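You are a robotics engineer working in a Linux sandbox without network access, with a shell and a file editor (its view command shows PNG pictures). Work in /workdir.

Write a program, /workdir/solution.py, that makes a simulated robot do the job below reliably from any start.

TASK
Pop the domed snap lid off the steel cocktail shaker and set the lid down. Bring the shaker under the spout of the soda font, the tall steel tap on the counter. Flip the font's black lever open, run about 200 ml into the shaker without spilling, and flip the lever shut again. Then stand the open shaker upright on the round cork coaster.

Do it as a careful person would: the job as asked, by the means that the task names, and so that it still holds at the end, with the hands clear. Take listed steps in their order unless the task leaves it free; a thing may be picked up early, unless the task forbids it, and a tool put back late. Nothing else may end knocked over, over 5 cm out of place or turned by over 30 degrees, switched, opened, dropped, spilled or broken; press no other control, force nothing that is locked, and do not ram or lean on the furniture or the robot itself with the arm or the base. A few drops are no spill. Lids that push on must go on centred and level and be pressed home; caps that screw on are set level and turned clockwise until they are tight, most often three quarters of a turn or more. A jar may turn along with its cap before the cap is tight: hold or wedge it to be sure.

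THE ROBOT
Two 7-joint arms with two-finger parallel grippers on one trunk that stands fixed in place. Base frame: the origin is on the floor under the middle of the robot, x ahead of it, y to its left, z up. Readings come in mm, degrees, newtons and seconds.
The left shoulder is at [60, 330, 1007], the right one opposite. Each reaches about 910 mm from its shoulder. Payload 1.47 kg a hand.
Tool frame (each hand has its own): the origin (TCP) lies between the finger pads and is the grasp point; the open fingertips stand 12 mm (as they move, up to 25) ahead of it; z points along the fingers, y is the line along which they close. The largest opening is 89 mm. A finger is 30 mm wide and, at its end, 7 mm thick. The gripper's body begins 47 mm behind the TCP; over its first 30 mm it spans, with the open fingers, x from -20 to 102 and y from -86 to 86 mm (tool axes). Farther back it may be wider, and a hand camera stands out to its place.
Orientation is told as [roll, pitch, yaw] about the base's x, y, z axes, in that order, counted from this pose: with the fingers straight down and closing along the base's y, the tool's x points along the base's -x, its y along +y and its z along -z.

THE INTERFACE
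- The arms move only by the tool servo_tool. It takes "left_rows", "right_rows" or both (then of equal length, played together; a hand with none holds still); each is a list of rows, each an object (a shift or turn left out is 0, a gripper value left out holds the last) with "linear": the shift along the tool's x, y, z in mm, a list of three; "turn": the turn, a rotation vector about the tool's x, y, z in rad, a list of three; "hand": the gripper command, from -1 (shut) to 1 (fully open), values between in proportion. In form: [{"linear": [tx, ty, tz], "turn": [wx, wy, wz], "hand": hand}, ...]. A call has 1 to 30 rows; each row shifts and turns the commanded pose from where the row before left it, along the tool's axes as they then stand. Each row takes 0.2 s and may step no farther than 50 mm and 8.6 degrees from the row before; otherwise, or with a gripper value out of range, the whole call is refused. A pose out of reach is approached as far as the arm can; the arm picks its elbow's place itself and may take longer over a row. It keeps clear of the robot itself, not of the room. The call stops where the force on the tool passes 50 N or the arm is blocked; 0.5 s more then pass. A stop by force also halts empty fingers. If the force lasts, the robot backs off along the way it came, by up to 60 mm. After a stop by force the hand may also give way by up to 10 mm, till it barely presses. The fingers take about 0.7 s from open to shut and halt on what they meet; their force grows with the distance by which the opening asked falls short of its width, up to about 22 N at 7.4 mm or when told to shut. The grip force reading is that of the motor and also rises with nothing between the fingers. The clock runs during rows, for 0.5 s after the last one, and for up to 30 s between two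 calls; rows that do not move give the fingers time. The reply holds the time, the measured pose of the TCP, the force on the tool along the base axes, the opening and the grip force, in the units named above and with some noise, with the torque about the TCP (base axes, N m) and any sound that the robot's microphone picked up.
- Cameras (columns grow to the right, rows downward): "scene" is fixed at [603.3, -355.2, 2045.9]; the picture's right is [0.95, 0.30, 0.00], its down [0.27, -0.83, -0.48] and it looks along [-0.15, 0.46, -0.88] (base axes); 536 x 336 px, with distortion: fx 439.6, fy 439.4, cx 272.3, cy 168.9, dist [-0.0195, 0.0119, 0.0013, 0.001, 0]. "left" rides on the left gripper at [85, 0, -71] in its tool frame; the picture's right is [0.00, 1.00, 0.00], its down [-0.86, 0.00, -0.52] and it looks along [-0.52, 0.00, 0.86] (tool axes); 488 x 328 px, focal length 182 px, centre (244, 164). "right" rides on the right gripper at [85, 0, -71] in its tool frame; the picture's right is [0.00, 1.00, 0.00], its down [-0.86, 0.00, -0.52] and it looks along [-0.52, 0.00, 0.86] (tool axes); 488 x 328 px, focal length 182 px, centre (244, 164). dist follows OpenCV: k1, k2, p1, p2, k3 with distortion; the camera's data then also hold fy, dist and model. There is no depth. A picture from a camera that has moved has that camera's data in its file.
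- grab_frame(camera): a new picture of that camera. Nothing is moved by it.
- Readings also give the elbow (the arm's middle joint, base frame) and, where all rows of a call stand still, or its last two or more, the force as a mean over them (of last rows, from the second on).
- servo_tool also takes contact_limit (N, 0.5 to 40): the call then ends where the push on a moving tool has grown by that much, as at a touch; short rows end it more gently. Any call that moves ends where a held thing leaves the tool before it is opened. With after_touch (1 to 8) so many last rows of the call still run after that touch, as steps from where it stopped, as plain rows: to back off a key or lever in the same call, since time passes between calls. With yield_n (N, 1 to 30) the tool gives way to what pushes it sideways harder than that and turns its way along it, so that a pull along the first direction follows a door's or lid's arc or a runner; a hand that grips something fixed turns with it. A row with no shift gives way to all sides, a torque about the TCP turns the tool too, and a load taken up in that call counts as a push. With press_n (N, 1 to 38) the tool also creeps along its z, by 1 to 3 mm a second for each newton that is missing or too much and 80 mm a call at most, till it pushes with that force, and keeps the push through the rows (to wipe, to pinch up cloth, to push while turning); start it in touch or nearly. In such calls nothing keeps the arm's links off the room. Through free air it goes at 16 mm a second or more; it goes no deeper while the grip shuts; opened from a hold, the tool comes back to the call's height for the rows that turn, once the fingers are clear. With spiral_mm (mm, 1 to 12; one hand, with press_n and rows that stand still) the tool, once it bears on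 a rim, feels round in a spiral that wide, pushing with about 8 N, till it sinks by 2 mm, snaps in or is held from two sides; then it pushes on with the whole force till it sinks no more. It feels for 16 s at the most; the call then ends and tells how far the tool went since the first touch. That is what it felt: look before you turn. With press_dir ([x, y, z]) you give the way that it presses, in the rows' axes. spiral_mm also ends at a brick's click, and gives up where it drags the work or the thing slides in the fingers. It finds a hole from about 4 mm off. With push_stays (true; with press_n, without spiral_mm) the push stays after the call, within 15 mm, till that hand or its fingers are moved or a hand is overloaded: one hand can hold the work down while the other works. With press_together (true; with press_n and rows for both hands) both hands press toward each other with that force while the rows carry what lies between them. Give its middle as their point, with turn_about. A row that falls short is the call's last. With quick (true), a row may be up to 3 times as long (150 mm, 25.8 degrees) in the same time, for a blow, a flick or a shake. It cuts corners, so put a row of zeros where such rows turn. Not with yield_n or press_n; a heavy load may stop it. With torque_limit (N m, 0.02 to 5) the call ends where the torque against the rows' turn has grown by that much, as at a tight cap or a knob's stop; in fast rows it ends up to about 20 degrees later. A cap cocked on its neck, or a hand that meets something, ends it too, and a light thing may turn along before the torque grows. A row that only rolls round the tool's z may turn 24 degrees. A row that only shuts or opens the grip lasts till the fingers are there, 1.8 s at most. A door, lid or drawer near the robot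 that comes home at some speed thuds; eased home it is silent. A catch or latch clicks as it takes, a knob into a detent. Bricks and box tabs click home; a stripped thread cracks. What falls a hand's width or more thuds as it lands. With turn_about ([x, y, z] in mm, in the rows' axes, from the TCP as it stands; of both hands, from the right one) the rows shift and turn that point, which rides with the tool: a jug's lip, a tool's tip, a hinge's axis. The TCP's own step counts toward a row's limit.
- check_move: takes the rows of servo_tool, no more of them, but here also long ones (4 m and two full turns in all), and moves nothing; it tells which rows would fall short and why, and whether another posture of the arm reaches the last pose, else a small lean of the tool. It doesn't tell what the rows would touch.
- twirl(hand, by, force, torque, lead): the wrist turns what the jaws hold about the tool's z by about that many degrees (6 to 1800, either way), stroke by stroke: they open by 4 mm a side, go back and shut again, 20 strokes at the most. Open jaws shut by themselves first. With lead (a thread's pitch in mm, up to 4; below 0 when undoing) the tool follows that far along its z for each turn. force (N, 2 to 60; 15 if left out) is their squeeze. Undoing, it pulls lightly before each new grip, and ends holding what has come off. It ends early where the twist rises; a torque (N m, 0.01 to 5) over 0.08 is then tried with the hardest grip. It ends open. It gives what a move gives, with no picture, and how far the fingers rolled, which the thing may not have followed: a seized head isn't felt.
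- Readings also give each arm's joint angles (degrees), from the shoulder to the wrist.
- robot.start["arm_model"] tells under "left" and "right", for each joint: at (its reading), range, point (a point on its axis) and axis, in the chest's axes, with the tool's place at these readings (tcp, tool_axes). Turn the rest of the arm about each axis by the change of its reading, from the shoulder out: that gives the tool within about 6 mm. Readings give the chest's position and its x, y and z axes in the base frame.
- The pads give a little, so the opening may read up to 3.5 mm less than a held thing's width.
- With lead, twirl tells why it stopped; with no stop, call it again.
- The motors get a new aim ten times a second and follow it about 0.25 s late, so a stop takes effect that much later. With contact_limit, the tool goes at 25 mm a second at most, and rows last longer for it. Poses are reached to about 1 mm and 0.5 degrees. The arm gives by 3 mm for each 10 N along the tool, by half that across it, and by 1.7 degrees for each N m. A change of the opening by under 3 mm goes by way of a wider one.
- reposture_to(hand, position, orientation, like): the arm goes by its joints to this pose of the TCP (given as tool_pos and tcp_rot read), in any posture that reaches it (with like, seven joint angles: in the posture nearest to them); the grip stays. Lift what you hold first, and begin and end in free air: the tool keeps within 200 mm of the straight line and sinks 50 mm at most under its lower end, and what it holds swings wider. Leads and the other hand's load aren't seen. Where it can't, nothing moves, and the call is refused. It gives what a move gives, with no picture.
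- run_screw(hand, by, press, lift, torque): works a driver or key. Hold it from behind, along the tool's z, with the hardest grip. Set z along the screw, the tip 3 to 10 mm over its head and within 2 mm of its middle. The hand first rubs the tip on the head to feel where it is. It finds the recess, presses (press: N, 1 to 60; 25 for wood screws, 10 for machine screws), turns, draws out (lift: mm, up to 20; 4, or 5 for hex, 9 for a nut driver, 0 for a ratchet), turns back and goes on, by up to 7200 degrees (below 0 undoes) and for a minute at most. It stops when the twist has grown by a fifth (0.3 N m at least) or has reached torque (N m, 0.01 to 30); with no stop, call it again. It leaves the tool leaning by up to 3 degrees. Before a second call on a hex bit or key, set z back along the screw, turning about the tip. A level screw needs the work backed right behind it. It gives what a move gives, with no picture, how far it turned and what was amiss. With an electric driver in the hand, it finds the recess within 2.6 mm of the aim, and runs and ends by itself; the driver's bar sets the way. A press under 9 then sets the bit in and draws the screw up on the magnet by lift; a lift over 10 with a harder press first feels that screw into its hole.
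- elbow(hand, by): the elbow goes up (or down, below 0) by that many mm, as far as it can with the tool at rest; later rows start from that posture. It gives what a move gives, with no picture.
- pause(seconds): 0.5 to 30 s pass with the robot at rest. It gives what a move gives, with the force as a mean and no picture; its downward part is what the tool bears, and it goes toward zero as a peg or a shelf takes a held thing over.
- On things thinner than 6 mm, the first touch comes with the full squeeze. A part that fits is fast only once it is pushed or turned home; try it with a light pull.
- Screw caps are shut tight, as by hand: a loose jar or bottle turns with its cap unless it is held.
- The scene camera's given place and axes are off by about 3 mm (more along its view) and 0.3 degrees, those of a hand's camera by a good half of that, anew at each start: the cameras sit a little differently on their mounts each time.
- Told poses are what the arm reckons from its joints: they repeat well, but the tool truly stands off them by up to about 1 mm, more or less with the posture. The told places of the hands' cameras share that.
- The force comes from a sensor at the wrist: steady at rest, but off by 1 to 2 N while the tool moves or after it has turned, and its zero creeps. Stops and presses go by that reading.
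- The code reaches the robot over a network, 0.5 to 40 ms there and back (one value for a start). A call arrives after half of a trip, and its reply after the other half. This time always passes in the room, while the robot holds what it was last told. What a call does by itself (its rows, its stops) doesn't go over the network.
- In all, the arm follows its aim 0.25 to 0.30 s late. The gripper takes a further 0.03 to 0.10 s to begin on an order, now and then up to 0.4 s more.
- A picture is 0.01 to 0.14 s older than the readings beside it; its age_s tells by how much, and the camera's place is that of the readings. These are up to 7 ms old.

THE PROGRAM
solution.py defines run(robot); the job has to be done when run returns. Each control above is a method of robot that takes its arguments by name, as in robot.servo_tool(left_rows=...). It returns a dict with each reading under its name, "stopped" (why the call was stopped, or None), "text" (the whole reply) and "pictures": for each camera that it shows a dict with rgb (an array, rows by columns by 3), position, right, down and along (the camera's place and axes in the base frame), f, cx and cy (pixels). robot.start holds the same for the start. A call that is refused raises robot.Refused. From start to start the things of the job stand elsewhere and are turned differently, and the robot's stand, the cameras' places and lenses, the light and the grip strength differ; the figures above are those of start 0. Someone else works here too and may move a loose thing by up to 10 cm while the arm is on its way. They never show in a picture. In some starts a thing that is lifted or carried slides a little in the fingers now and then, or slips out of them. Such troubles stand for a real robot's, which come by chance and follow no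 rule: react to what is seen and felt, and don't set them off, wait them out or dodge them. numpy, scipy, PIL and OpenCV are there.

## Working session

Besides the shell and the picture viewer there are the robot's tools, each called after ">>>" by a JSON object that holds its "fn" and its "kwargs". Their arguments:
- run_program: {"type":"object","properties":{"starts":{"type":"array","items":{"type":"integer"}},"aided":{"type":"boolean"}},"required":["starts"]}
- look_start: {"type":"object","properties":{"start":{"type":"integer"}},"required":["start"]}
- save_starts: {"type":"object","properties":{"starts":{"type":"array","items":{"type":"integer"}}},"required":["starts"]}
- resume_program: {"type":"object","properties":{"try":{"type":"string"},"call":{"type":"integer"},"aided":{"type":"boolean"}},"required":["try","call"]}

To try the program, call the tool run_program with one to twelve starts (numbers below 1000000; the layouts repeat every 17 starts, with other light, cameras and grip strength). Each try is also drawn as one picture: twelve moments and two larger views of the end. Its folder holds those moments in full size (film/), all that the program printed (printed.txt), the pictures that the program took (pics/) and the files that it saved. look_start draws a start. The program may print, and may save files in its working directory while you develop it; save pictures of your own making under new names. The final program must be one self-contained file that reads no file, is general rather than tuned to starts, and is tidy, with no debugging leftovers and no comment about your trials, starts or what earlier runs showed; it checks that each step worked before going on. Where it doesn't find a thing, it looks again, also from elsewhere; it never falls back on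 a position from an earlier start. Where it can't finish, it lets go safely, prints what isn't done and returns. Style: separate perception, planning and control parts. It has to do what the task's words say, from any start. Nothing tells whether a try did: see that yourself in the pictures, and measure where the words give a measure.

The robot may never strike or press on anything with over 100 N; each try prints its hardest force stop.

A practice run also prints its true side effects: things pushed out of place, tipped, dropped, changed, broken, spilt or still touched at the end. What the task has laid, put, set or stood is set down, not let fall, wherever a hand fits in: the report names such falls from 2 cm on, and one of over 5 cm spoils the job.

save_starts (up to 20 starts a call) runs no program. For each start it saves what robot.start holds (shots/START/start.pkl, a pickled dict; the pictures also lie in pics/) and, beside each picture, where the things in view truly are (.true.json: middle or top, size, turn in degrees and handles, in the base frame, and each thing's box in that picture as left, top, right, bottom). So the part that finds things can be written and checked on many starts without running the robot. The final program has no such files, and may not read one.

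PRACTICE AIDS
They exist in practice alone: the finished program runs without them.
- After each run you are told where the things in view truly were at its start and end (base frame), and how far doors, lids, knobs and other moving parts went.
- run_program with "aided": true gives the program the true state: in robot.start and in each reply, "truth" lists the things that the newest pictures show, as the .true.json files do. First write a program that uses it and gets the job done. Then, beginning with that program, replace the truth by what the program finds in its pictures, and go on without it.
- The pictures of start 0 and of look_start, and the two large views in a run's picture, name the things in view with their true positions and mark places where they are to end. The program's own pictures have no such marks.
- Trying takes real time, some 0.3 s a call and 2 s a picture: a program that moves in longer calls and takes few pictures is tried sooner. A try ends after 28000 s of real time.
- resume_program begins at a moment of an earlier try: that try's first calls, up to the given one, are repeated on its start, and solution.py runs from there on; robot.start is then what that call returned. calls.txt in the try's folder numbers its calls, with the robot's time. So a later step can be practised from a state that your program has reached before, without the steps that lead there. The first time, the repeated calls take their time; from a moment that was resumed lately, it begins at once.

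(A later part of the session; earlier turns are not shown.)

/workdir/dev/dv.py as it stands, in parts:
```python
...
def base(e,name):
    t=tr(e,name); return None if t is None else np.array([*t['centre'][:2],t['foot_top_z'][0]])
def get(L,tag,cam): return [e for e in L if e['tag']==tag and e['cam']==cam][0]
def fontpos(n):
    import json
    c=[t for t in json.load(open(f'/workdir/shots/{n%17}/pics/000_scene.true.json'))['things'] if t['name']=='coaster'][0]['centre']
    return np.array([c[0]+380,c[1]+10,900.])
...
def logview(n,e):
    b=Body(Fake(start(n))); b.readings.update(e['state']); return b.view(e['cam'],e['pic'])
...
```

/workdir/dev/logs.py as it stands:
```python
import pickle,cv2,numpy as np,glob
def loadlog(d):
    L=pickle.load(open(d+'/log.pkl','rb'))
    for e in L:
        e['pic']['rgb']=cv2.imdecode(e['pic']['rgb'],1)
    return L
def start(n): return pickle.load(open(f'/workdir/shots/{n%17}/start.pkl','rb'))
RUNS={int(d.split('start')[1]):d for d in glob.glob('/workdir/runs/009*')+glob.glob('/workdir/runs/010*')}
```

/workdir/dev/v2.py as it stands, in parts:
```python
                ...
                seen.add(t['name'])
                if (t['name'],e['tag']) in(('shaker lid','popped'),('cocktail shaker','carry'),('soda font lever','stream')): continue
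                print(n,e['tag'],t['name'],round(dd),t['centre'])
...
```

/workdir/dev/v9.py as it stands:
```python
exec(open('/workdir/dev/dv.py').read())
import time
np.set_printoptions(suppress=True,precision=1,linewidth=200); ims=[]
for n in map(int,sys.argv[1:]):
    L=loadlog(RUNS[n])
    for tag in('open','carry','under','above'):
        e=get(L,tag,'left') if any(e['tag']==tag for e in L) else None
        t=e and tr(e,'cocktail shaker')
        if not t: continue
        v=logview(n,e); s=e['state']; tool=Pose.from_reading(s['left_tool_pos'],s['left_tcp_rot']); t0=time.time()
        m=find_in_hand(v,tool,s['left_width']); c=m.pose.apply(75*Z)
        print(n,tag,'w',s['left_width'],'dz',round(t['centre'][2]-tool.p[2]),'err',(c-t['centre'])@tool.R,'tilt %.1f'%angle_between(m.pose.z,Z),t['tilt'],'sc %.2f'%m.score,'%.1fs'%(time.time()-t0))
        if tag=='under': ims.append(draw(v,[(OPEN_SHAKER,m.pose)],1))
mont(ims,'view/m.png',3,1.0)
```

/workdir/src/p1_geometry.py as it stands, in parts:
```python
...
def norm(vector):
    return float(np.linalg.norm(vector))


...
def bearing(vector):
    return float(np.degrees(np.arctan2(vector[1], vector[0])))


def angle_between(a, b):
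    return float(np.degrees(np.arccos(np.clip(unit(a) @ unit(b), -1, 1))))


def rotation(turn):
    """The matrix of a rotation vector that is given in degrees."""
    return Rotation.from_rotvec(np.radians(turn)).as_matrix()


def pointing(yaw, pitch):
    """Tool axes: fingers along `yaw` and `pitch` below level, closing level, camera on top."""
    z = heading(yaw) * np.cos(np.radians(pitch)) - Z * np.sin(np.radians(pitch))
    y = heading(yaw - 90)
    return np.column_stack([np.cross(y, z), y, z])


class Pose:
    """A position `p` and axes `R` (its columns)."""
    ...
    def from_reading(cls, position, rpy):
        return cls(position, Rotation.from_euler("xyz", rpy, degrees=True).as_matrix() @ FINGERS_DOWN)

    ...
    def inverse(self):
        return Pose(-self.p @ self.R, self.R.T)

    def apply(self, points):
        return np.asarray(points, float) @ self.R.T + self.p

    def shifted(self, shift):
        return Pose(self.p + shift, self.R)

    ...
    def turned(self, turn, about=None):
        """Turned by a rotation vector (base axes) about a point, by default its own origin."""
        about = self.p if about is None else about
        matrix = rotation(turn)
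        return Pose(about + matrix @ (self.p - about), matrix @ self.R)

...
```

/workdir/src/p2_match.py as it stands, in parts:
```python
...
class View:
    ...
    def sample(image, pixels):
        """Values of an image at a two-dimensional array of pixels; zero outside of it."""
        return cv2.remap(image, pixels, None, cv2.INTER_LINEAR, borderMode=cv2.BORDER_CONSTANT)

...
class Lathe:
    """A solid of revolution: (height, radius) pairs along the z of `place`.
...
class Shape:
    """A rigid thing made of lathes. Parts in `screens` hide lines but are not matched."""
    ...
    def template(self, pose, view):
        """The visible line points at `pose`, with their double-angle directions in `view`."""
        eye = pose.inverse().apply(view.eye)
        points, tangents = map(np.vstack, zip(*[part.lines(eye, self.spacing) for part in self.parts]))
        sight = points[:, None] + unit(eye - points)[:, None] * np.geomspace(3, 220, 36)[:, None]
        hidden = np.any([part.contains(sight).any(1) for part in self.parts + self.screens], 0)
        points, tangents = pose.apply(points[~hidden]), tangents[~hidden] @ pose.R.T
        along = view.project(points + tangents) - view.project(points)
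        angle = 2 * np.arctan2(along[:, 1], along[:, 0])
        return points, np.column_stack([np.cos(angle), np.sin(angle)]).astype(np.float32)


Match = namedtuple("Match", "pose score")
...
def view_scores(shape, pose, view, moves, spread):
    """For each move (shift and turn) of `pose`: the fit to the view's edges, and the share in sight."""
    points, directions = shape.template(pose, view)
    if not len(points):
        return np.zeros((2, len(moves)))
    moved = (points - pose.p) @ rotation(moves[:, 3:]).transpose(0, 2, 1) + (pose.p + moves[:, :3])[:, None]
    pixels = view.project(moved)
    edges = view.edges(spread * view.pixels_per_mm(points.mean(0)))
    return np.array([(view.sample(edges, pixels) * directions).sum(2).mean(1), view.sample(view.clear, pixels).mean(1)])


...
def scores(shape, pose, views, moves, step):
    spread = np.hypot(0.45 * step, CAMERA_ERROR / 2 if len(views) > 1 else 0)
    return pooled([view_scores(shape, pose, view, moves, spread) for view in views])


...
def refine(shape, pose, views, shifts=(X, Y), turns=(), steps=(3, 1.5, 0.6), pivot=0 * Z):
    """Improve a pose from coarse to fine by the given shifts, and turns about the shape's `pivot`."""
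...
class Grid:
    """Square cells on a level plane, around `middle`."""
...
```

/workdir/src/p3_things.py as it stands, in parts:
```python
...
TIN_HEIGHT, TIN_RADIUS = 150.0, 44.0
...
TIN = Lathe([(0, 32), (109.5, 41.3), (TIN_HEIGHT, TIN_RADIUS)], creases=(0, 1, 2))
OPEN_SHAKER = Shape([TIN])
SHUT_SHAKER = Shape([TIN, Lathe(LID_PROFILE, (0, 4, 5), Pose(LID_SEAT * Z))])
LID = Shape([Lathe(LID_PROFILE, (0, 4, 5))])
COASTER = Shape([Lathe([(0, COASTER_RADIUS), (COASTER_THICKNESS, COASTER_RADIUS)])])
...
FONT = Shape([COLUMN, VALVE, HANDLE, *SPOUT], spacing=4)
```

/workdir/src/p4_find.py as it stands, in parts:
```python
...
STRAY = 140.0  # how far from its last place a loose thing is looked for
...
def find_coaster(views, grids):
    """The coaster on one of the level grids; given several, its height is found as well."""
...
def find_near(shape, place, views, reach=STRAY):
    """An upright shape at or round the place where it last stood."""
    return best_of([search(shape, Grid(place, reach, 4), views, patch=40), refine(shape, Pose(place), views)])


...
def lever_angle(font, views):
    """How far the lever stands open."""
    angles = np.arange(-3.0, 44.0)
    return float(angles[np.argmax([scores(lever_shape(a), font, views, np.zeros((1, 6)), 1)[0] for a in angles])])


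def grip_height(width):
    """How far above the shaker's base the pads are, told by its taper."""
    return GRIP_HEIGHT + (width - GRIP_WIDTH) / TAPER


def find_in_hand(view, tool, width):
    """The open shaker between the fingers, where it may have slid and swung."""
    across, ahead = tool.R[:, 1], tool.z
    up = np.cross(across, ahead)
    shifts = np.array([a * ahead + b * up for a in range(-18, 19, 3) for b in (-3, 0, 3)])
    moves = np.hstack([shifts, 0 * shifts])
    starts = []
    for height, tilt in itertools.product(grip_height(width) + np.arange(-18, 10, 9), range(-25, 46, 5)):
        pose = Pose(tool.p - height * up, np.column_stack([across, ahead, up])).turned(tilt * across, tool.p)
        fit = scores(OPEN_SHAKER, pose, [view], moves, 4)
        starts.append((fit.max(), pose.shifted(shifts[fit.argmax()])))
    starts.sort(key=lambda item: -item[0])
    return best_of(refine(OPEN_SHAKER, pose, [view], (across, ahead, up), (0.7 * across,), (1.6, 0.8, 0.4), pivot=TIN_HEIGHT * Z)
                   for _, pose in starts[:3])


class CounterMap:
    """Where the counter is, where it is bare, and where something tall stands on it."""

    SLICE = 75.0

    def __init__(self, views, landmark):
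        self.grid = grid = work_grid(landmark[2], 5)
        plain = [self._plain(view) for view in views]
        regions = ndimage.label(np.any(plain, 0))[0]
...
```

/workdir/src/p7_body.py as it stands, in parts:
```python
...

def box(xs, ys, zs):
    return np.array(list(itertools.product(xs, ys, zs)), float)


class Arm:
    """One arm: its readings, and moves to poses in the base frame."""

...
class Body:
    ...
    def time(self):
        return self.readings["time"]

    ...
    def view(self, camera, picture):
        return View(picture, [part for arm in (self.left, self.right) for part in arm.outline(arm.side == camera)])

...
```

View /workdir/view/m.png

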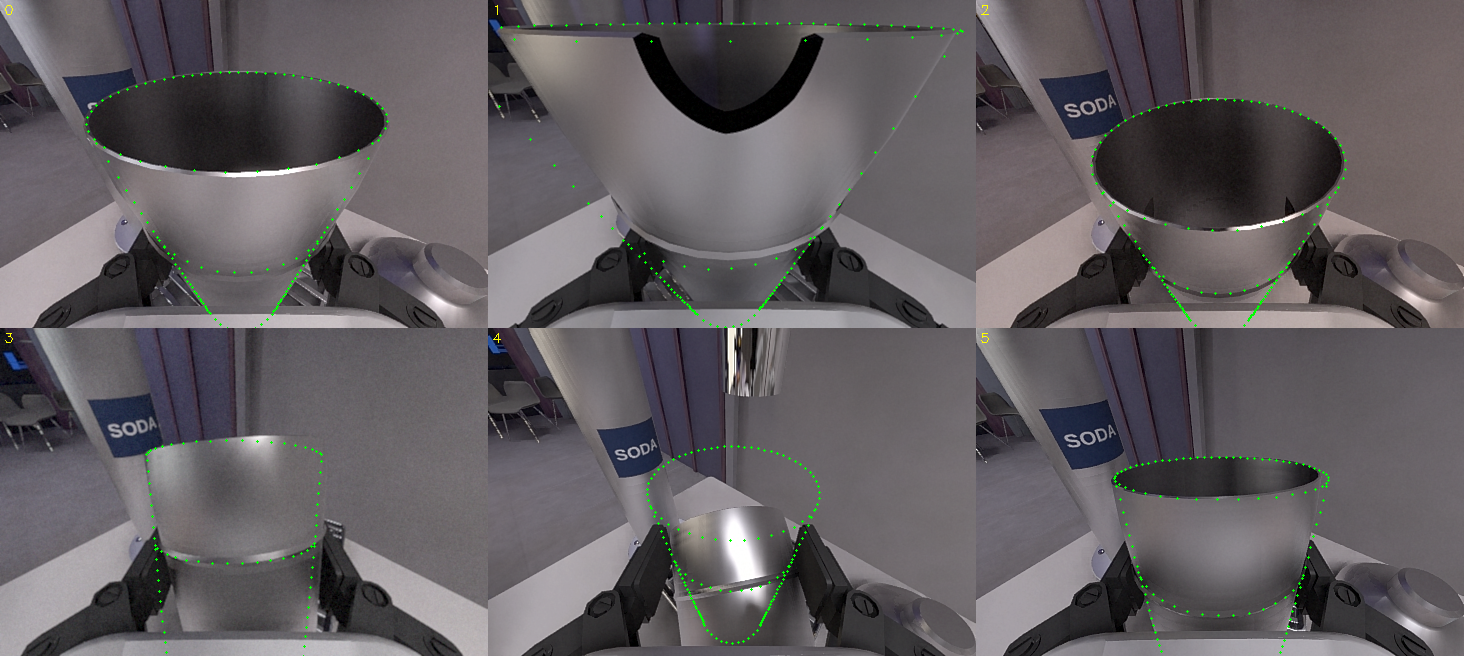

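```bash
cd /workdir; python3 - <<'E'
s=open('/workdir/src/p2_match.py').read()
s=s.replace('''        """The visible line points at `pose`, with their double-angle directions in `view`."""''','''        """The visible line points at `pose`, their double-angle directions in `view`, and their weights."""''')
s=s.replace('''        return points, np.column_stack([np.cos(angle), np.sin(angle)]).astype(np.float32)
''','''        weights = np.minimum(np.linalg.norm(along, axis=1) * np.linalg.norm(points - view.eye, axis=1), view.focal[0])
        return points, np.column_stack([np.cos(angle), np.sin(angle)]), weights / max(weights.sum(), 1e-6)
''')
s=s.replace("points, directions = shape.template(pose, view)","points, directions, weights = shape.template(pose, view)")
s=s.replace("(view.sample(edges, pixels) * directions).sum(2).mean(1), view.sample(view.clear, pixels).mean(1)])","(view.sample(edges, pixels) * directions).sum(2), view.sample(view.clear, pixels)]) @ weights")
open('/workdir/src/p2_match.py','w').write(s)
s=open('/workdir/src/p3_things.py').read()
s=s.replace("OPEN_SHAKER = Shape([TIN])\n","OPEN_SHAKER = Shape([TIN])\nSHAKER_MOUTH = Shape([Lathe(zip(TIN.heights[1:], TIN.radii[1:]), creases=(1,))], spacing=3)\n")
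open('/workdir/src/p3_things.py','w').write(s)
s=open('/workdir/src/p4_find.py').read()
a=s.index('def find_in_hand'); b=s.index('class CounterMap')
s=s[:a]+'''def find_in_hand(view, tool, width):
    """The open shaker between the fingers, where it may have slid and swung."""
    across, ahead = tool.R[:, 1], tool.z
    up = np.cross(across, ahead)
    shifts = np.array([a * ahead + b * up + c * across for a, b, c in box(range(-12, 13, 3), (-3, 0, 3), (-2, 0, 2))])
    moves = np.hstack([shifts, 0 * shifts])
    starts = []
    for height, tilt in itertools.product(grip_height(width) + np.arange(-16, 9, 8), range(-25, 46, 4)):
        pose = Pose(tool.p - height * up, np.column_stack([across, ahead, up])).turned(-tilt * across, tool.p)
        fit = scores(SHAKER_MOUTH, pose, [view], moves, 3)
        starts.append(Match(pose.shifted(shifts[fit.argmax()]), fit.max()))
    starts.sort(key=lambda match: -match.score)
    found = [refine(SHAKER_MOUTH, start.pose, [view], (across, ahead, up), (across,), (1.2, 0.6, 0.3), TIN_HEIGHT * Z)
             for start in starts[:6]]
    return max(found, key=lambda match: match.score - 0.006 * norm(match.pose.inverse().apply(tool.p)[:2]))


'''+s[b:]
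open('/workdir/src/p4_find.py','w').write(s)
s=open('/workdir/src/p7_body.py').read()
s=s.replace('''def box(xs, ys, zs):
    return np.array(list(itertools.product(xs, ys, zs)), float)


''','')
open('/workdir/src/p7_body.py','w').write(s)
s=open('/workdir/src/p1_geometry.py').read()
s=s.replace('''def rotation(turn):''','''def box(xs, ys, zs):
    """All points with these coordinates."""
    return np.array(list(itertools.product(xs, ys, zs)), float)


def rotation(turn):''')
open('/workdir/src/p1_geometry.py','w').write(s)
E
python3 - <<'E'
import re
s=open('/workdir/dev/v9.py').read().replace("OPEN_SHAKER","SHAKER_MOUTH").replace("        print(n,tag","        e_=(c-t['centre'])@tool.R; ALL.append([*e_,angle_between(m.pose.z,Z)-t['tilt'],m.score])\n        if norm(e_)>4.5 or abs(ALL[-1][3])>2.5 or m.score<.4: print(n,tag").replace("ims=[]","ims=[]; ALL=[]")
s+="print(np.median(ALL,0),len(ALL))\n"
open('/workdir/dev/v9.py','w').write(s)
E
python3 dev/v9.py 1 2 3 4 5 6 7 8 9 10 11 12 13 14 15; python3 - <<'E'
import numpy as np
exec(open('/workdir/dev/dv.py').read())
R=pointing(-90,5); up=np.cross(R[:,1],R[:,2]); print(R.round(2),up, Pose([0,0,0],np.column_stack([R[:,1],R[:,2],up])).turned(-5*R[:,1]).z)
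E
```

```text
1 carry w 77.0 dz 0 err [20.   3.5 -0.2] tilt 17.6 0 sc 0.63 0.3s
4 carry w 74.8 dz 13 err [ 5.3 -1.8 -6.4] tilt 1.1 2 sc 0.64 0.2s
4 under w 74.5 dz 16 err [ 3.2 -1.8 -5.5] tilt 0.2 2 sc 0.77 0.2s
4 above w 73.6 dz 19 err [15.9 -0.9  3.8] tilt 3.3 3 sc 0.58 0.2s
7 under w 76.4 dz -2 err [ 17.1  -3.1 -10.1] tilt 5.2 0 sc 0.67 0.2s
8 carry w 78.4 dz -11 err [ 1.4 -0.8 -4.5] tilt 1.9 3 sc 0.51 0.2s
8 under w 80.8 dz -16 err [ 0.2 -7.7 -9.7] tilt 36.7 29 sc 0.38 0.3s
9 carry w 76.7 dz -1 err [20.3 -1.2  0.5] tilt 16.7 0 sc 0.54 0.2s
9 under w 76.7 dz -1 err [18.5 -0.3 -7.3] tilt 3.2 0 sc 0.65 0.2s
10 carry w 80.8 dz -24 err [ 0.2  1.6 -9.4] tilt 2.5 5 sc 0.50 0.3s
10 under w 80.3 dz -48 err [ 16.3 -13.8  13.3] tilt 38.2 65 sc 0.23 0.3s
13 under w 80.7 dz -21 err [ -9.6  -6.2 -18.3] tilt 37.4 19 sc 0.46 0.3s
14 open w 76.8 dz -1 err [-2.   0.8  4.6] tilt 0.5 0 sc 0.71 0.3s
14 carry w 76.8 dz -1 err [20.9  0.5  1.9] tilt 15.6 0 sc 0.62 0.2s
14 under w 76.8 dz 0 err [-2.1  1.8  6.8] tilt 0.1 0 sc 0.65 0.2s
14 above w 76.8 dz -1 err [17.7  3.8 -9.6] tilt 3.8 0 sc 0.71 0.3s
15 open w 76.8 dz -1 err [ 3.3 -0.2 -4.8] tilt 0.2 0 sc 0.57 0.2s
15 carry w 76.8 dz 0 err [ 2.6 -2.5 -5.3] tilt 0.1 0 sc 0.56 0.2s
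15 under w 76.8 dz 0 err [ 2.5 -3.3 -4.6] tilt 0.2 0 sc 0.55 0.2s
15 above w 76.8 dz 0 err [ 2.5 -1.7 -6.6] tilt 0.2 0 sc 0.63 0.3s
[ 1.3 -0.3 -0.3  0.3  0.6] 59
[[ 0.   -1.    0.  ]
 [-0.09 -0.   -1.  ]
 [ 1.    0.   -0.09]] [ 1.06735001e-17 -8.71557427e-02  9.96194698e-01] [ 2.12657685e-17 -1.73648178e-01  9.84807753e-01]
```

```bash
cd /workdir; python3 - <<'E'
s=open('/workdir/src/p4_find.py').read()
a=s.index('def find_in_hand'); b=s.index('class CounterMap')
s=s[:a]+'''def find_in_hand(view, tool, width):
    """The open shaker between the fingers, where it may have slid and swung."""
    across, ahead = tool.R[:, 1], tool.z
    up = np.cross(across, ahead)
    between_pads = grip_height(width) * Z
    hanging = Pose(tool.p, np.column_stack([across, ahead, up])) @ Pose(-between_pads)
    shifts = box((-2, 0, 2), range(-15, 16, 3), range(-6, 7, 3)) @ hanging.R.T
    starts = []
    for lean in range(-27, 46, 3):
        pose = hanging.turned(-lean * across, tool.p)
        fit = scores(SHAKER_MOUTH, pose, [view], np.hstack([shifts, 0 * shifts]), 3)
        starts.append(Match(pose.shifted(shifts[fit.argmax()]), fit.max()))
    starts.sort(key=lambda match: -match.score)
    found = [refine(SHAKER_MOUTH, start.pose, [view], hanging.R.T, (across,), (1, 0.5, 0.25), TIN_HEIGHT * Z)
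             for start in starts[:6]]
    return max(found, key=lambda match: match.score - 0.01 * norm(match.pose.apply(between_pads) - tool.p))


'''+s[b:]
open('/workdir/src/p4_find.py','w').write(s)
E
python3 dev/v9.py 1 2 3 4 5 6 7 8 9 10 11 12 13 14 15
cat > dev/v10.py <<'E'
exec(open('/workdir/dev/dv.py').read())
import time
np.set_printoptions(suppress=True,precision=1,linewidth=220); rng=np.random.default_rng(0)
for n in range(1,16):
    L=loadlog(RUNS[n]); F=fontpos(n); S=F+[-350,190,0]; C=F+[-380,-10,0]; V=lambda t,c:logview(n,get(L,t,c)); j=lambda:np.append(rng.uniform(-70,70,2),0); t0=time.time()
    o=[n]
    def rep(name,m,true): o.append('%s %s %.2f'%(name,(m.pose.p-true).round().astype(int),m.score))
    m=find_near(SHUT_SHAKER,S+j(),[V('high','left'),V('over','right')]); m=refine(SHUT_SHAKER,m.pose,[V('high','left'),V('over','right')],(X,Y,Z),steps=(1.5,.6)); rep('hov',m,S)
    rep('pre',find_near(SHUT_SHAKER,S+j(),[V('pre','left'),V('pre','right')]),S)
    rep('held',find_near(SHUT_SHAKER,S+j(),[V('held','right')]),S)
    o.append('open/shut %.2f %.2f'%tuple(find_in_hand(V(t,'left'),Pose.from_reading(*[get(L,t,'left')['state'][k] for k in('left_tool_pos','left_tcp_rot')]),76.8).score for t in('popped','held')))
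    e=get(L,'liddown','right'); b=base(e,'shaker lid')
    if b is not None: rep('lid',find_near(LID,b+j(),[V('liddown','right')]),b)
    vs=[V('high','left'),V('font1','right'),V('font2','right')]
    m=refine(FONT,Pose(F+j()/20),vs,(X,Y,Z),(.6*Z,),(2,1,.5)); rep('font',m,F); o.append('%.1f lev %s'%(bearing(m.pose.R[:,0]),[lever_angle(m.pose,[V(t,'right')]) for t in('font2','shut') if any(e['tag']==t for e in L)]))
    if n not in(8,10,13):
        rep('C',find_coaster([V('coaster','right')],[Grid(C+j(),STRAY,4)]),C)
        rep('end',find_near(OPEN_SHAKER,C+6*Z+j()/4,[V('end','left'),V('end','right')],60),base(get(L,'end','right'),'cocktail shaker'))
    print(*o)
E
python3 dev/v10.py
```

```text
4 under w 74.5 dz 16 err [-0.  -1.7 -6. ] tilt 1.1 2 sc 0.76 0.2s
8 carry w 78.4 dz -11 err [ 1.3 -1.  -4.3] tilt 1.8 3 sc 0.51 0.3s
8 under w 80.8 dz -16 err [  0.3  -7.7 -10. ] tilt 37.0 29 sc 0.38 0.2s
10 carry w 80.8 dz -24 err [ 0.4  1.7 -9.4] tilt 2.8 5 sc 0.51 0.2s
10 under w 80.3 dz -48 err [ 27.8 -10.4   3.1] tilt 41.0 65 sc 0.21 0.2s
14 open w 76.8 dz -1 err [-2.1  1.1  5. ] tilt 0.4 0 sc 0.71 0.2s
14 carry w 76.8 dz -1 err [-1.8  2.5  4. ] tilt 0.7 0 sc 0.63 0.2s
14 under w 76.8 dz 0 err [-2.   1.7  6.2] tilt 0.2 0 sc 0.66 0.2s
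14 above w 76.8 dz -1 err [-2.   1.4  5.2] tilt 0.6 0 sc 0.69 0.2s
15 open w 76.8 dz -1 err [ 3.2 -0.5 -5.4] tilt 0.2 0 sc 0.59 0.2s
15 carry w 76.8 dz 0 err [ 2.7 -2.3 -6.1] tilt 0.2 0 sc 0.58 0.2s
15 under w 76.8 dz 0 err [ 2.3 -3.1 -4.5] tilt 0.2 0 sc 0.53 0.2s
15 above w 76.8 dz 0 err [ 2.5 -1.6 -6.3] tilt 0.3 0 sc 0.63 0.2s
[ 0.9 -0.2 -0.3  0.4  0.6] 59
1 hov [-1  0 -1] 0.59 pre [-1  0  0] 0.63 held [0 0 0] 0.77 open/shut 0.70 0.33 lid [1 0 0] 0.58 font [ 0 -1  0] 0.44 0.0 lev [0.0, 1.0] C [ 1 -1  0] 0.80 end [-1 -1  0] 0.53
2 hov [ 2  2 -1] 0.57 pre [3 2 0] 0.53 held [4 2 0] 0.67 open/shut 0.60 0.36 lid [ 6 -2  0] 0.49 font [ 2 -2  2] 0.40 -0.3 lev [0.0, 0.0] C [6 0 0] 0.73 end [2 1 0] 0.54
3 hov [0 0 2] 0.57 pre [0 0 0] 0.57 held [-1  0  0] 0.74 open/shut 0.64 0.36 lid [-2  1  0] 0.62 font [1 0 2] 0.42 -0.0 lev [1.0, 0.0] C [0 1 0] 0.68 end [0 0 0] 0.63
4 hov [ 0 -1 -2] 0.59 pre [ 12 195   0] 0.62 held [ 0 -1  0] 0.73 open/shut 0.32 0.52 lid [ 7 -5  0] 0.40 font [ 3 -1  0] 0.41 0.3 lev [1.0, 2.0] C [-1 -1  0] 0.74 end [-1 -1  0] 0.53
5 hov [ 0 -1 -2] 0.59 pre [1 0 0] 0.58 held [-1  0  0] 0.74 open/shut 0.61 0.38 lid [ 0 -1  0] 0.47 font [ 4 -1 -4] 0.40 0.3 lev [0.0, 0.0] C [ 0 -1  0] 0.79 end [ 2 -1  0] 0.46
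6 hov [-1 -1 -4] 0.54 pre [-1 -1  0] 0.56 held [-2 -1  0] 0.70 open/shut 0.61 0.43 lid [-3 -1  0] 0.52 font [ 1  0 -2] 0.42 0.3 lev [0.0, 0.0] C [-2 -1  0] 0.75 end [-2 -1  0] 0.55
7 hov [-1  2  2] 0.54 pre [ 19 197   0] 0.61 held [-1  2  0] 0.69 open/shut 0.69 0.54 lid [1 1 0] 0.49 font [-3  0  3] 0.41 0.6 lev [0.0, 0.0] C [1 3 0] 0.78 end [0 1 0] 0.55
8 hov [ 0  2 -1] 0.59 pre [0 2 0] 0.57 held [0 2 0] 0.72 open/shut 0.60 0.23 lid [-158  118    0] 0.26 font [1 1 0] 0.42 0.3 lev [-1.0, 0.0]
9 hov [0 0 0] 0.58 pre [0 0 0] 0.60 held [0 0 0] 0.76 open/shut 0.61 0.44 lid [-1  0  0] 0.57 font [ 1 -1  0] 0.42 0.0 lev [0.0, 0.0] C [1 0 0] 0.79 end [ 1 -1  0] 0.58
10 hov [-2  1 -4] 0.54 pre [-2  1  0] 0.60 held [-3  1  0] 0.68 open/shut 0.60 0.49 lid [-3  2  0] 0.51 font [ 0  2 -2] 0.42 -0.0 lev [-1.0, 1.0]
11 hov [1 0 1] 0.50 pre [ 1 -1  0] 0.50 held [ 0 -1  0] 0.62 open/shut 0.56 0.29 lid [-2 -1  0] 0.50 font [ 2 -2  1] 0.40 0.3 lev [0.0, 0.0] C [ 1 -1  0] 0.66 end [ 1 -1  0] 0.59
12 hov [-1  1 -1] 0.60 pre [0 1 0] 0.60 held [-1  1  0] 0.80 open/shut 0.56 0.42 lid [0 1 0] 0.54 font [1 1 1] 0.43 0.0 lev [0.0, 1.0] C [1 0 0] 0.82 end [0 0 0] 0.56
13 hov [-1  0 -2] 0.55 pre [-1  0  0] 0.57 held [-1 -1  0] 0.62 open/shut 0.33 0.45 lid [0 0 0] 0.55 font [ 2  0 -3] 0.44 0.3 lev [0.0, 0.0]
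14 hov [0 0 1] 0.55 pre [0 0 0] 0.51 held [0 1 0] 0.68 open/shut 0.72 0.37 lid [0 1 0] 0.51 font [-5  0  2] 0.39 0.3 lev [0.0, -1.0] C [ 0 -1  0] 0.71 end [ 0 -1  0] 0.52
15 hov [ 1 -3 -5] 0.53 pre [ 1 -2  0] 0.53 held [ 2 -3  0] 0.74 open/shut 0.57 0.35 lid [ 1 -3  0] 0.51 font [ 8 -1 -6] 0.38 -0.6 lev [0.0, 0.0] C [ 2 -4  0] 0.76 end [ 1 -4  0] 0.45
```

```bash
cd /workdir; ls; ls src dev; wc src/*; cat src/p0_head.py src/p1_geometry.py src/p2_match.py
```

```text
dev
pics
runs
shots
solution.py
src
start0
view
dev:
cam.py
dv.py
e1.py
e2.py
e3.py
e4.py
e5.py
e6.py
fitshape.py
g1.py
k1.py
k2.py
k3.py
k4.py
lib.py
logs.py
mk.sh
mont.py
rec.py
v1.py
v10.py
v2.py
v3.py
v4.py
v5.py
v6.py
v7.py
v8.py
v9.py

src:
p0_head.py
p1_geometry.py
p2_match.py
p3_things.py
p4_find.py
p5_kin.py
p7_body.py
   24   115   735 src/p0_head.py
  102   326  3255 src/p1_geometry.py
  256  1441 12346 src/p2_match.py
   36   254  2004 src/p3_things.py
  147   789  6851 src/p4_find.py
   63   363  3199 src/p5_kin.py
  121   524  5194 src/p7_body.py
  749  3812 33584 total
"""Open a cocktail shaker, fill it at the soda font and stand it on the coaster.

One hand (the holder) grips the shaker from the side and keeps it; the other (the helper)
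pops the lid, works the lever and serves as a movable camera.

The file has four parts: geometry, perception, planning and control. Lengths are in mm,
angles in degrees unless a name says otherwise, forces in newtons, times in seconds.
"""
import copy
import itertools
import warnings
from collections import namedtuple

import cv2
import numpy as np
from scipy import ndimage, sparse
from scipy.sparse.csgraph import dijkstra
from scipy.spatial.transform import Rotation


class Trouble(Exception):
    """A step could not be done, even after trying again."""


# ======================================================================================
# Geometry
# ======================================================================================

X, Y, Z = np.eye(3)
FINGERS_DOWN = np.diag([-1.0, 1.0, -1.0])


def norm(vector):
    return float(np.linalg.norm(vector))


def unit(vectors):
    vectors = np.asarray(vectors, float)
    return vectors / np.maximum(np.linalg.norm(vectors, axis=-1, keepdims=True), 1e-9)


def level(vector):
    """The horizontal part of a vector."""
    return np.array([vector[0], vector[1], 0.0])


def heading(yaw):
    return np.array([np.cos(np.radians(yaw)), np.sin(np.radians(yaw)), 0.0])


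def bearing(vector):
    return float(np.degrees(np.arctan2(vector[1], vector[0])))


def angle_between(a, b):
    return float(np.degrees(np.arccos(np.clip(unit(a) @ unit(b), -1, 1))))


def box(xs, ys, zs):
    """All points with these coordinates."""
    return np.array(list(itertools.product(xs, ys, zs)), float)


def rotation(turn):
    """The matrix of a rotation vector that is given in degrees."""
    return Rotation.from_rotvec(np.radians(turn)).as_matrix()


def pointing(yaw, pitch):
    """Tool axes: fingers along `yaw` and `pitch` below level, closing level, camera on top."""
    z = heading(yaw) * np.cos(np.radians(pitch)) - Z * np.sin(np.radians(pitch))
    y = heading(yaw - 90)
    return np.column_stack([np.cross(y, z), y, z])


class Pose:
    """A position `p` and axes `R` (its columns)."""

    def __init__(self, p, R=None):
        self.p = np.array(p, float)
        self.R = np.eye(3) if R is None else np.array(R, float)

    @classmethod
    def from_reading(cls, position, rpy):
        return cls(position, Rotation.from_euler("xyz", rpy, degrees=True).as_matrix() @ FINGERS_DOWN)

    def rpy(self):
        with warnings.catch_warnings():
            warnings.simplefilter("ignore")
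            return Rotation.from_matrix(self.R @ FINGERS_DOWN.T).as_euler("xyz", degrees=True)

    @property
    def z(self):
        return self.R[:, 2]

    def __matmul__(self, other):
        return Pose(self.apply(other.p), self.R @ other.R)

    def inverse(self):
        return Pose(-self.p @ self.R, self.R.T)

    def apply(self, points):
        return np.asarray(points, float) @ self.R.T + self.p

    def shifted(self, shift):
        return Pose(self.p + shift, self.R)

    def backed(self, distance):
        return self.shifted(-distance * self.z)

    def turned(self, turn, about=None):
        """Turned by a rotation vector (base axes) about a point, by default its own origin."""
        about = self.p if about is None else about
        matrix = rotation(turn)
        return Pose(about + matrix @ (self.p - about), matrix @ self.R)

    def turn_to(self, other):
        return np.degrees(Rotation.from_matrix(other.R @ self.R.T).as_rotvec())

    def steps_to(self, other, length, angle):
        """Evenly spaced poses up to `other`, no farther apart than `length` and `angle`."""
        shift, turn = other.p - self.p, self.turn_to(other)
        count = max(1, int(np.ceil(max(norm(shift) / length, norm(turn) / angle))))
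        return [self.turned(turn * i / count).shifted(shift * i / count) for i in range(1, count + 1)]


# ======================================================================================
# Perception: pictures, and shapes matched to their edges
# ======================================================================================

CAMERA_ERROR = 3.0


class View:
    """One picture with its camera, its edge directions and the parts that the robot hides."""

    def __init__(self, picture, covers=()):
        self.rgb = np.asarray(picture["rgb"], np.float32)[..., :3]
        self.eye = np.array(picture["position"], float)
        self.axes = np.array([picture[key] for key in ("right", "down", "along")], float)
        self.focal = np.array([picture["f"], picture.get("fy", picture["f"])], float)
        self.centre = np.array([picture["cx"], picture["cy"]], float) - 0.5
        self.lens = picture.get("dist")
        self.clear = self._clear_of(covers)
        self._edges = {0: self._edge_directions()}
        self.tint = self._tint()

    def project(self, points):
        """Pixels of points in the base frame; those beside or behind the camera get -1000."""
        local = (np.asarray(points, float) - self.eye) @ self.axes.T
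        depth = np.maximum(local[..., 2], 1e-3)
        x, y = local[..., 0] / depth, local[..., 1] / depth
        r2 = x * x + y * y
        if self.lens is not None:
            k1, k2, p1, p2, k3 = self.lens
            gain = 1 + r2 * (k1 + r2 * (k2 + r2 * k3))
            x, y = (x * gain + 2 * p1 * x * y + p2 * (r2 + 2 * x * x),
                    y * gain + 2 * p2 * x * y + p1 * (r2 + 2 * y * y))
        pixels = np.stack([x, y], -1) * self.focal + self.centre
        return np.where(r2[..., None] < 30, pixels, -1000).astype(np.float32)

    def behind(self, covers):
        """The same view, with what the convex point sets in `covers` hide left out."""
        view = copy.copy(self)
        view.clear = self.clear * self._clear_of(covers)
        view._edges = {0: self._edges[0] * view.clear[..., None]}
        return view

    def pixels_per_mm(self, point):
        return self.focal[0] / max(norm(point - self.eye), 30)

    @staticmethod
    def sample(image, pixels):
        """Values of an image at a two-dimensional array of pixels; zero outside of it."""
        return cv2.remap(image, pixels, None, cv2.INTER_LINEAR, borderMode=cv2.BORDER_CONSTANT)

    def edges(self, blur=0.0):
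        """Edge directions as double-angle vectors, of length up to 1 on an edge's crest."""
        key = int(round(2 * min(blur, 8)))
        if key not in self._edges:
            sigma = key / 2
            self._edges[key] = cv2.GaussianBlur(self._edges[0], (0, 0), sigma) * np.hypot(1, sigma)
        return self._edges[key]

    def _edge_directions(self):
        smooth = cv2.GaussianBlur(np.sqrt(self.rgb + 8), (0, 0), 0.7)
        gx, gy = cv2.Scharr(smooth, -1, 1, 0), cv2.Scharr(smooth, -1, 0, 1)
        xx, yy, xy = (gx * gx).sum(-1), (gy * gy).sum(-1), (gx * gy).sum(-1)
        energy = xx + yy
        floor = 8 * np.percentile(energy, 35) + 8
        scale = self.clear / (cv2.dilate(energy, np.ones((3, 3))) + floor)
        return np.dstack([(yy - xx) * scale, -2 * xy * scale]).astype(np.float32)

    def _tint(self):
        """Log red/green, green/blue and brightness, relative to the bright part of the picture."""
        red, green, blue = np.moveaxis(np.log(cv2.GaussianBlur(self.rgb, (0, 0), 1) + 6), -1, 0)
        tint = np.dstack([red - green, green - blue, green])
        open_part = tint[self.clear > 0] if self.clear.any() else tint[0]
        return tint - np.median(open_part[open_part[:, 2] >= np.percentile(open_part[:, 2], 80)], 0)

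    def _clear_of(self, covers):
        """1 where none of the convex point sets in `covers` hides the scene."""
        clear = np.ones(self.rgb.shape[:2], np.float32)
        for points in covers:
            pixels = self.project(points)
            pixels = pixels[pixels[:, 0] != -1000]
            if len(pixels) > 2:
                cv2.fillConvexPoly(clear, cv2.convexHull(np.round(pixels).astype(np.int32)), 0)
        return clear


class Lathe:
    """A solid of revolution: (height, radius) pairs along the z of `place`.

    `creases` are the indices of those pairs whose circle shows as a line on the surface.
    """

    def __init__(self, profile, creases=(), place=Pose([0, 0, 0])):
        self.heights, self.radii = np.array(list(profile), float).T
        self.creases = set(creases)
        self.place = place

    def radius(self, height):
        return np.interp(height, self.heights, self.radii, left=0, right=0)

    def contains(self, points):
        local = self.place.inverse().apply(points)
        inside = (local[..., 2] > self.heights[0] + 0.5) & (local[..., 2] < self.heights[-1] - 0.5)
        return inside & (np.hypot(local[..., 0], local[..., 1]) < self.radius(local[..., 2]) - 0.7)

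    def lines(self, eye, spacing):
        """Points on the outline and the creases as seen from `eye`, and their tangents."""
        eye = self.place.inverse().apply(eye)
        reach, azimuth = max(np.hypot(*eye[:2]), 1e-6), np.arctan2(eye[1], eye[0])
        rise, growth = np.diff(self.heights), np.diff(self.radii)
        points, tangents = [], []

        def outward(angles):
            return np.column_stack([np.cos(angles), np.sin(angles), np.zeros(len(angles))])

        for height, radius, dh, dr in zip(self.heights, self.radii, rise, growth):
            cosine = (radius + dr / max(dh, 1e-6) * (eye[2] - height)) / reach
            count = int(round(np.hypot(dh, dr) / spacing))
            if abs(cosine) < 1 and count:
                share = ((np.arange(count) + 0.5) / count)[:, None]
                for out in outward(azimuth + np.array([-1, 1]) * np.arccos(cosine)):
                    along = dr * out + dh * Z
                    points.append(radius * out + height * Z + share * along)
                    tangents.append(np.tile(along, (count, 1)))

        faces = [(0, -1), *zip(rise, -growth), (0, 1)]
        for i, (height, radius) in enumerate(zip(self.heights, self.radii)):
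            out = outward(np.linspace(0, 2 * np.pi, max(6, int(2 * np.pi * radius / spacing)), endpoint=False))
            circle = radius * out + height * Z
            below, above = [((eye - circle) * (a * out + b * Z)).sum(1) > 0 for a, b in faces[i:i + 2]]
            shown = below | above if i in self.creases else below != above
            points.append(circle[shown])
            tangents.append(np.cross(Z, out[shown]))
        return self.place.apply(np.vstack(points)), unit(np.vstack(tangents)) @ self.place.R.T


class Shape:
    """A rigid thing made of lathes. Parts in `screens` hide lines but are not matched."""

    def __init__(self, parts, screens=(), spacing=5.0):
        self.parts, self.screens, self.spacing = list(parts), list(screens), spacing

    def template(self, pose, view):
        """The visible line points at `pose`, their double-angle directions in `view`, and their weights."""
        eye = pose.inverse().apply(view.eye)
        points, tangents = map(np.vstack, zip(*[part.lines(eye, self.spacing) for part in self.parts]))
        sight = points[:, None] + unit(eye - points)[:, None] * np.geomspace(3, 220, 36)[:, None]
        hidden = np.any([part.contains(sight).any(1) for part in self.parts + self.screens], 0)
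        points, tangents = pose.apply(points[~hidden]), tangents[~hidden] @ pose.R.T
        along = view.project(points + tangents) - view.project(points)
        angle = 2 * np.arctan2(along[:, 1], along[:, 0])
        weights = np.minimum(np.linalg.norm(along, axis=1) * np.linalg.norm(points - view.eye, axis=1), view.focal[0])
        return points, np.column_stack([np.cos(angle), np.sin(angle)]), weights / max(weights.sum(), 1e-6)


Match = namedtuple("Match", "pose score")


def best_of(matches):
    return max(matches, key=lambda match: match.score)


def view_scores(shape, pose, view, moves, spread):
    """For each move (shift and turn) of `pose`: the fit to the view's edges, and the share in sight."""
    points, directions, weights = shape.template(pose, view)
    if not len(points):
        return np.zeros((2, len(moves)))
    moved = (points - pose.p) @ rotation(moves[:, 3:]).transpose(0, 2, 1) + (pose.p + moves[:, :3])[:, None]
    pixels = view.project(moved)
    edges = view.edges(spread * view.pixels_per_mm(points.mean(0)))
    return np.array([(view.sample(edges, pixels) * directions).sum(2), view.sample(view.clear, pixels)]) @ weights


def pooled(per_view):
    """One score from those of several views; what is hardly in sight counts as hardly fitting."""
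    fit, seen = np.sum(per_view, 0)
    return fit / np.maximum(seen, min(1.2, 0.45 * len(per_view)))


def scores(shape, pose, views, moves, step):
    spread = np.hypot(0.45 * step, CAMERA_ERROR / 2 if len(views) > 1 else 0)
    return pooled([view_scores(shape, pose, view, moves, spread) for view in views])


def score(shape, pose, views):
    """How well a shape fits at `pose` (0 to 1), allowing for each camera's mounting error."""
    best = []
    for view in views:
        reach = CAMERA_ERROR + 0.003 * norm(pose.p - view.eye)
        nudges = np.array(list(itertools.product(np.linspace(-reach, reach, 7), repeat=2))) @ view.axes[:2]
        result = view_scores(shape, pose, view, np.hstack([nudges, 0 * nudges]), 0.6)
        best.append(result[:, np.argmax(result[0])])
    return float(pooled(best))


def refine(shape, pose, views, shifts=(X, Y), turns=(), steps=(3, 1.5, 0.6), pivot=0 * Z):
    """Improve a pose from coarse to fine by the given shifts, and turns about the shape's `pivot`."""
    arm = pose.R @ pivot
    freedoms = np.array([[*shift, 0, 0, 0] for shift in shifts]
                        + [[*np.cross(arm, np.radians(turn)), *turn] for turn in turns])
    trials = np.array(list(itertools.product(range(-2, 3), repeat=len(freedoms))), float)
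    trials = trials[np.argsort(np.abs(trials).sum(1))]
    for step in steps:
        moves = step * trials @ freedoms
        for _ in range(3):
            best = np.argmax(scores(shape, pose, views, moves, step))
            pose = pose.turned(moves[best, 3:]).shifted(moves[best, :3])
            if np.abs(trials[best]).max() < 2:
                break
    return Match(pose, score(shape, pose, views))


class Grid:
    """Square cells on a level plane, around `middle`."""

    def __init__(self, middle, half_size, step):
        self.step = step
        self.half = np.ceil(np.broadcast_to(half_size, 2) / step).astype(int)
        self.middle = np.array(middle, float)
        i, j = np.mgrid[-self.half[0]:self.half[0] + 1, -self.half[1]:self.half[1] + 1]
        self.points = self.middle + step * np.dstack([i, j, 0 * i])
        self.shape = i.shape

    def cell(self, points):
        index = np.round((np.asarray(points)[..., :2] - self.middle[:2]) / self.step).astype(int) + self.half
        return tuple(np.moveaxis(np.clip(index, 0, 2 * self.half), -1, 0))

    def disc(self, radius):
        """A round mask of cells."""
        reach = np.arange(-int(radius / self.step), int(radius / self.step) + 1) * self.step
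        return (np.hypot(*np.meshgrid(reach, reach)) <= radius).astype(np.uint8)

    def peaks(self, values, count, apart=30):
        crest = values == ndimage.maximum_filter(values, int(2 * apart / self.step) + 1)
        order = np.argsort(-values[crest])[:count]
        return [tuple(index) for index in np.argwhere(crest)[order]]


def score_map(shape, grid, views, patch=72):
    """The score of `shape` standing on each cell of a grid."""
    values = np.zeros(grid.shape)
    size = int(patch / grid.step)
    for i, j in itertools.product(range(0, grid.shape[0], size), range(0, grid.shape[1], size)):
        cells = grid.points[i:i + size, j:j + size]
        middle = cells.mean((0, 1))
        shifts = (cells - middle).reshape(-1, 3)
        fit = scores(shape, Pose(middle), views, np.hstack([shifts, 0 * shifts]), grid.step)
        values[i:i + size, j:j + size] = fit.reshape(cells.shape[:2])
    return values


def search(shape, grid, views, patch=72):
    """The best upright match of a shape anywhere on a grid."""
    starts = grid.peaks(score_map(shape, grid, views, patch), 4)
    return best_of(refine(shape, Pose(grid.points[cell]), views) for cell in starts)
```

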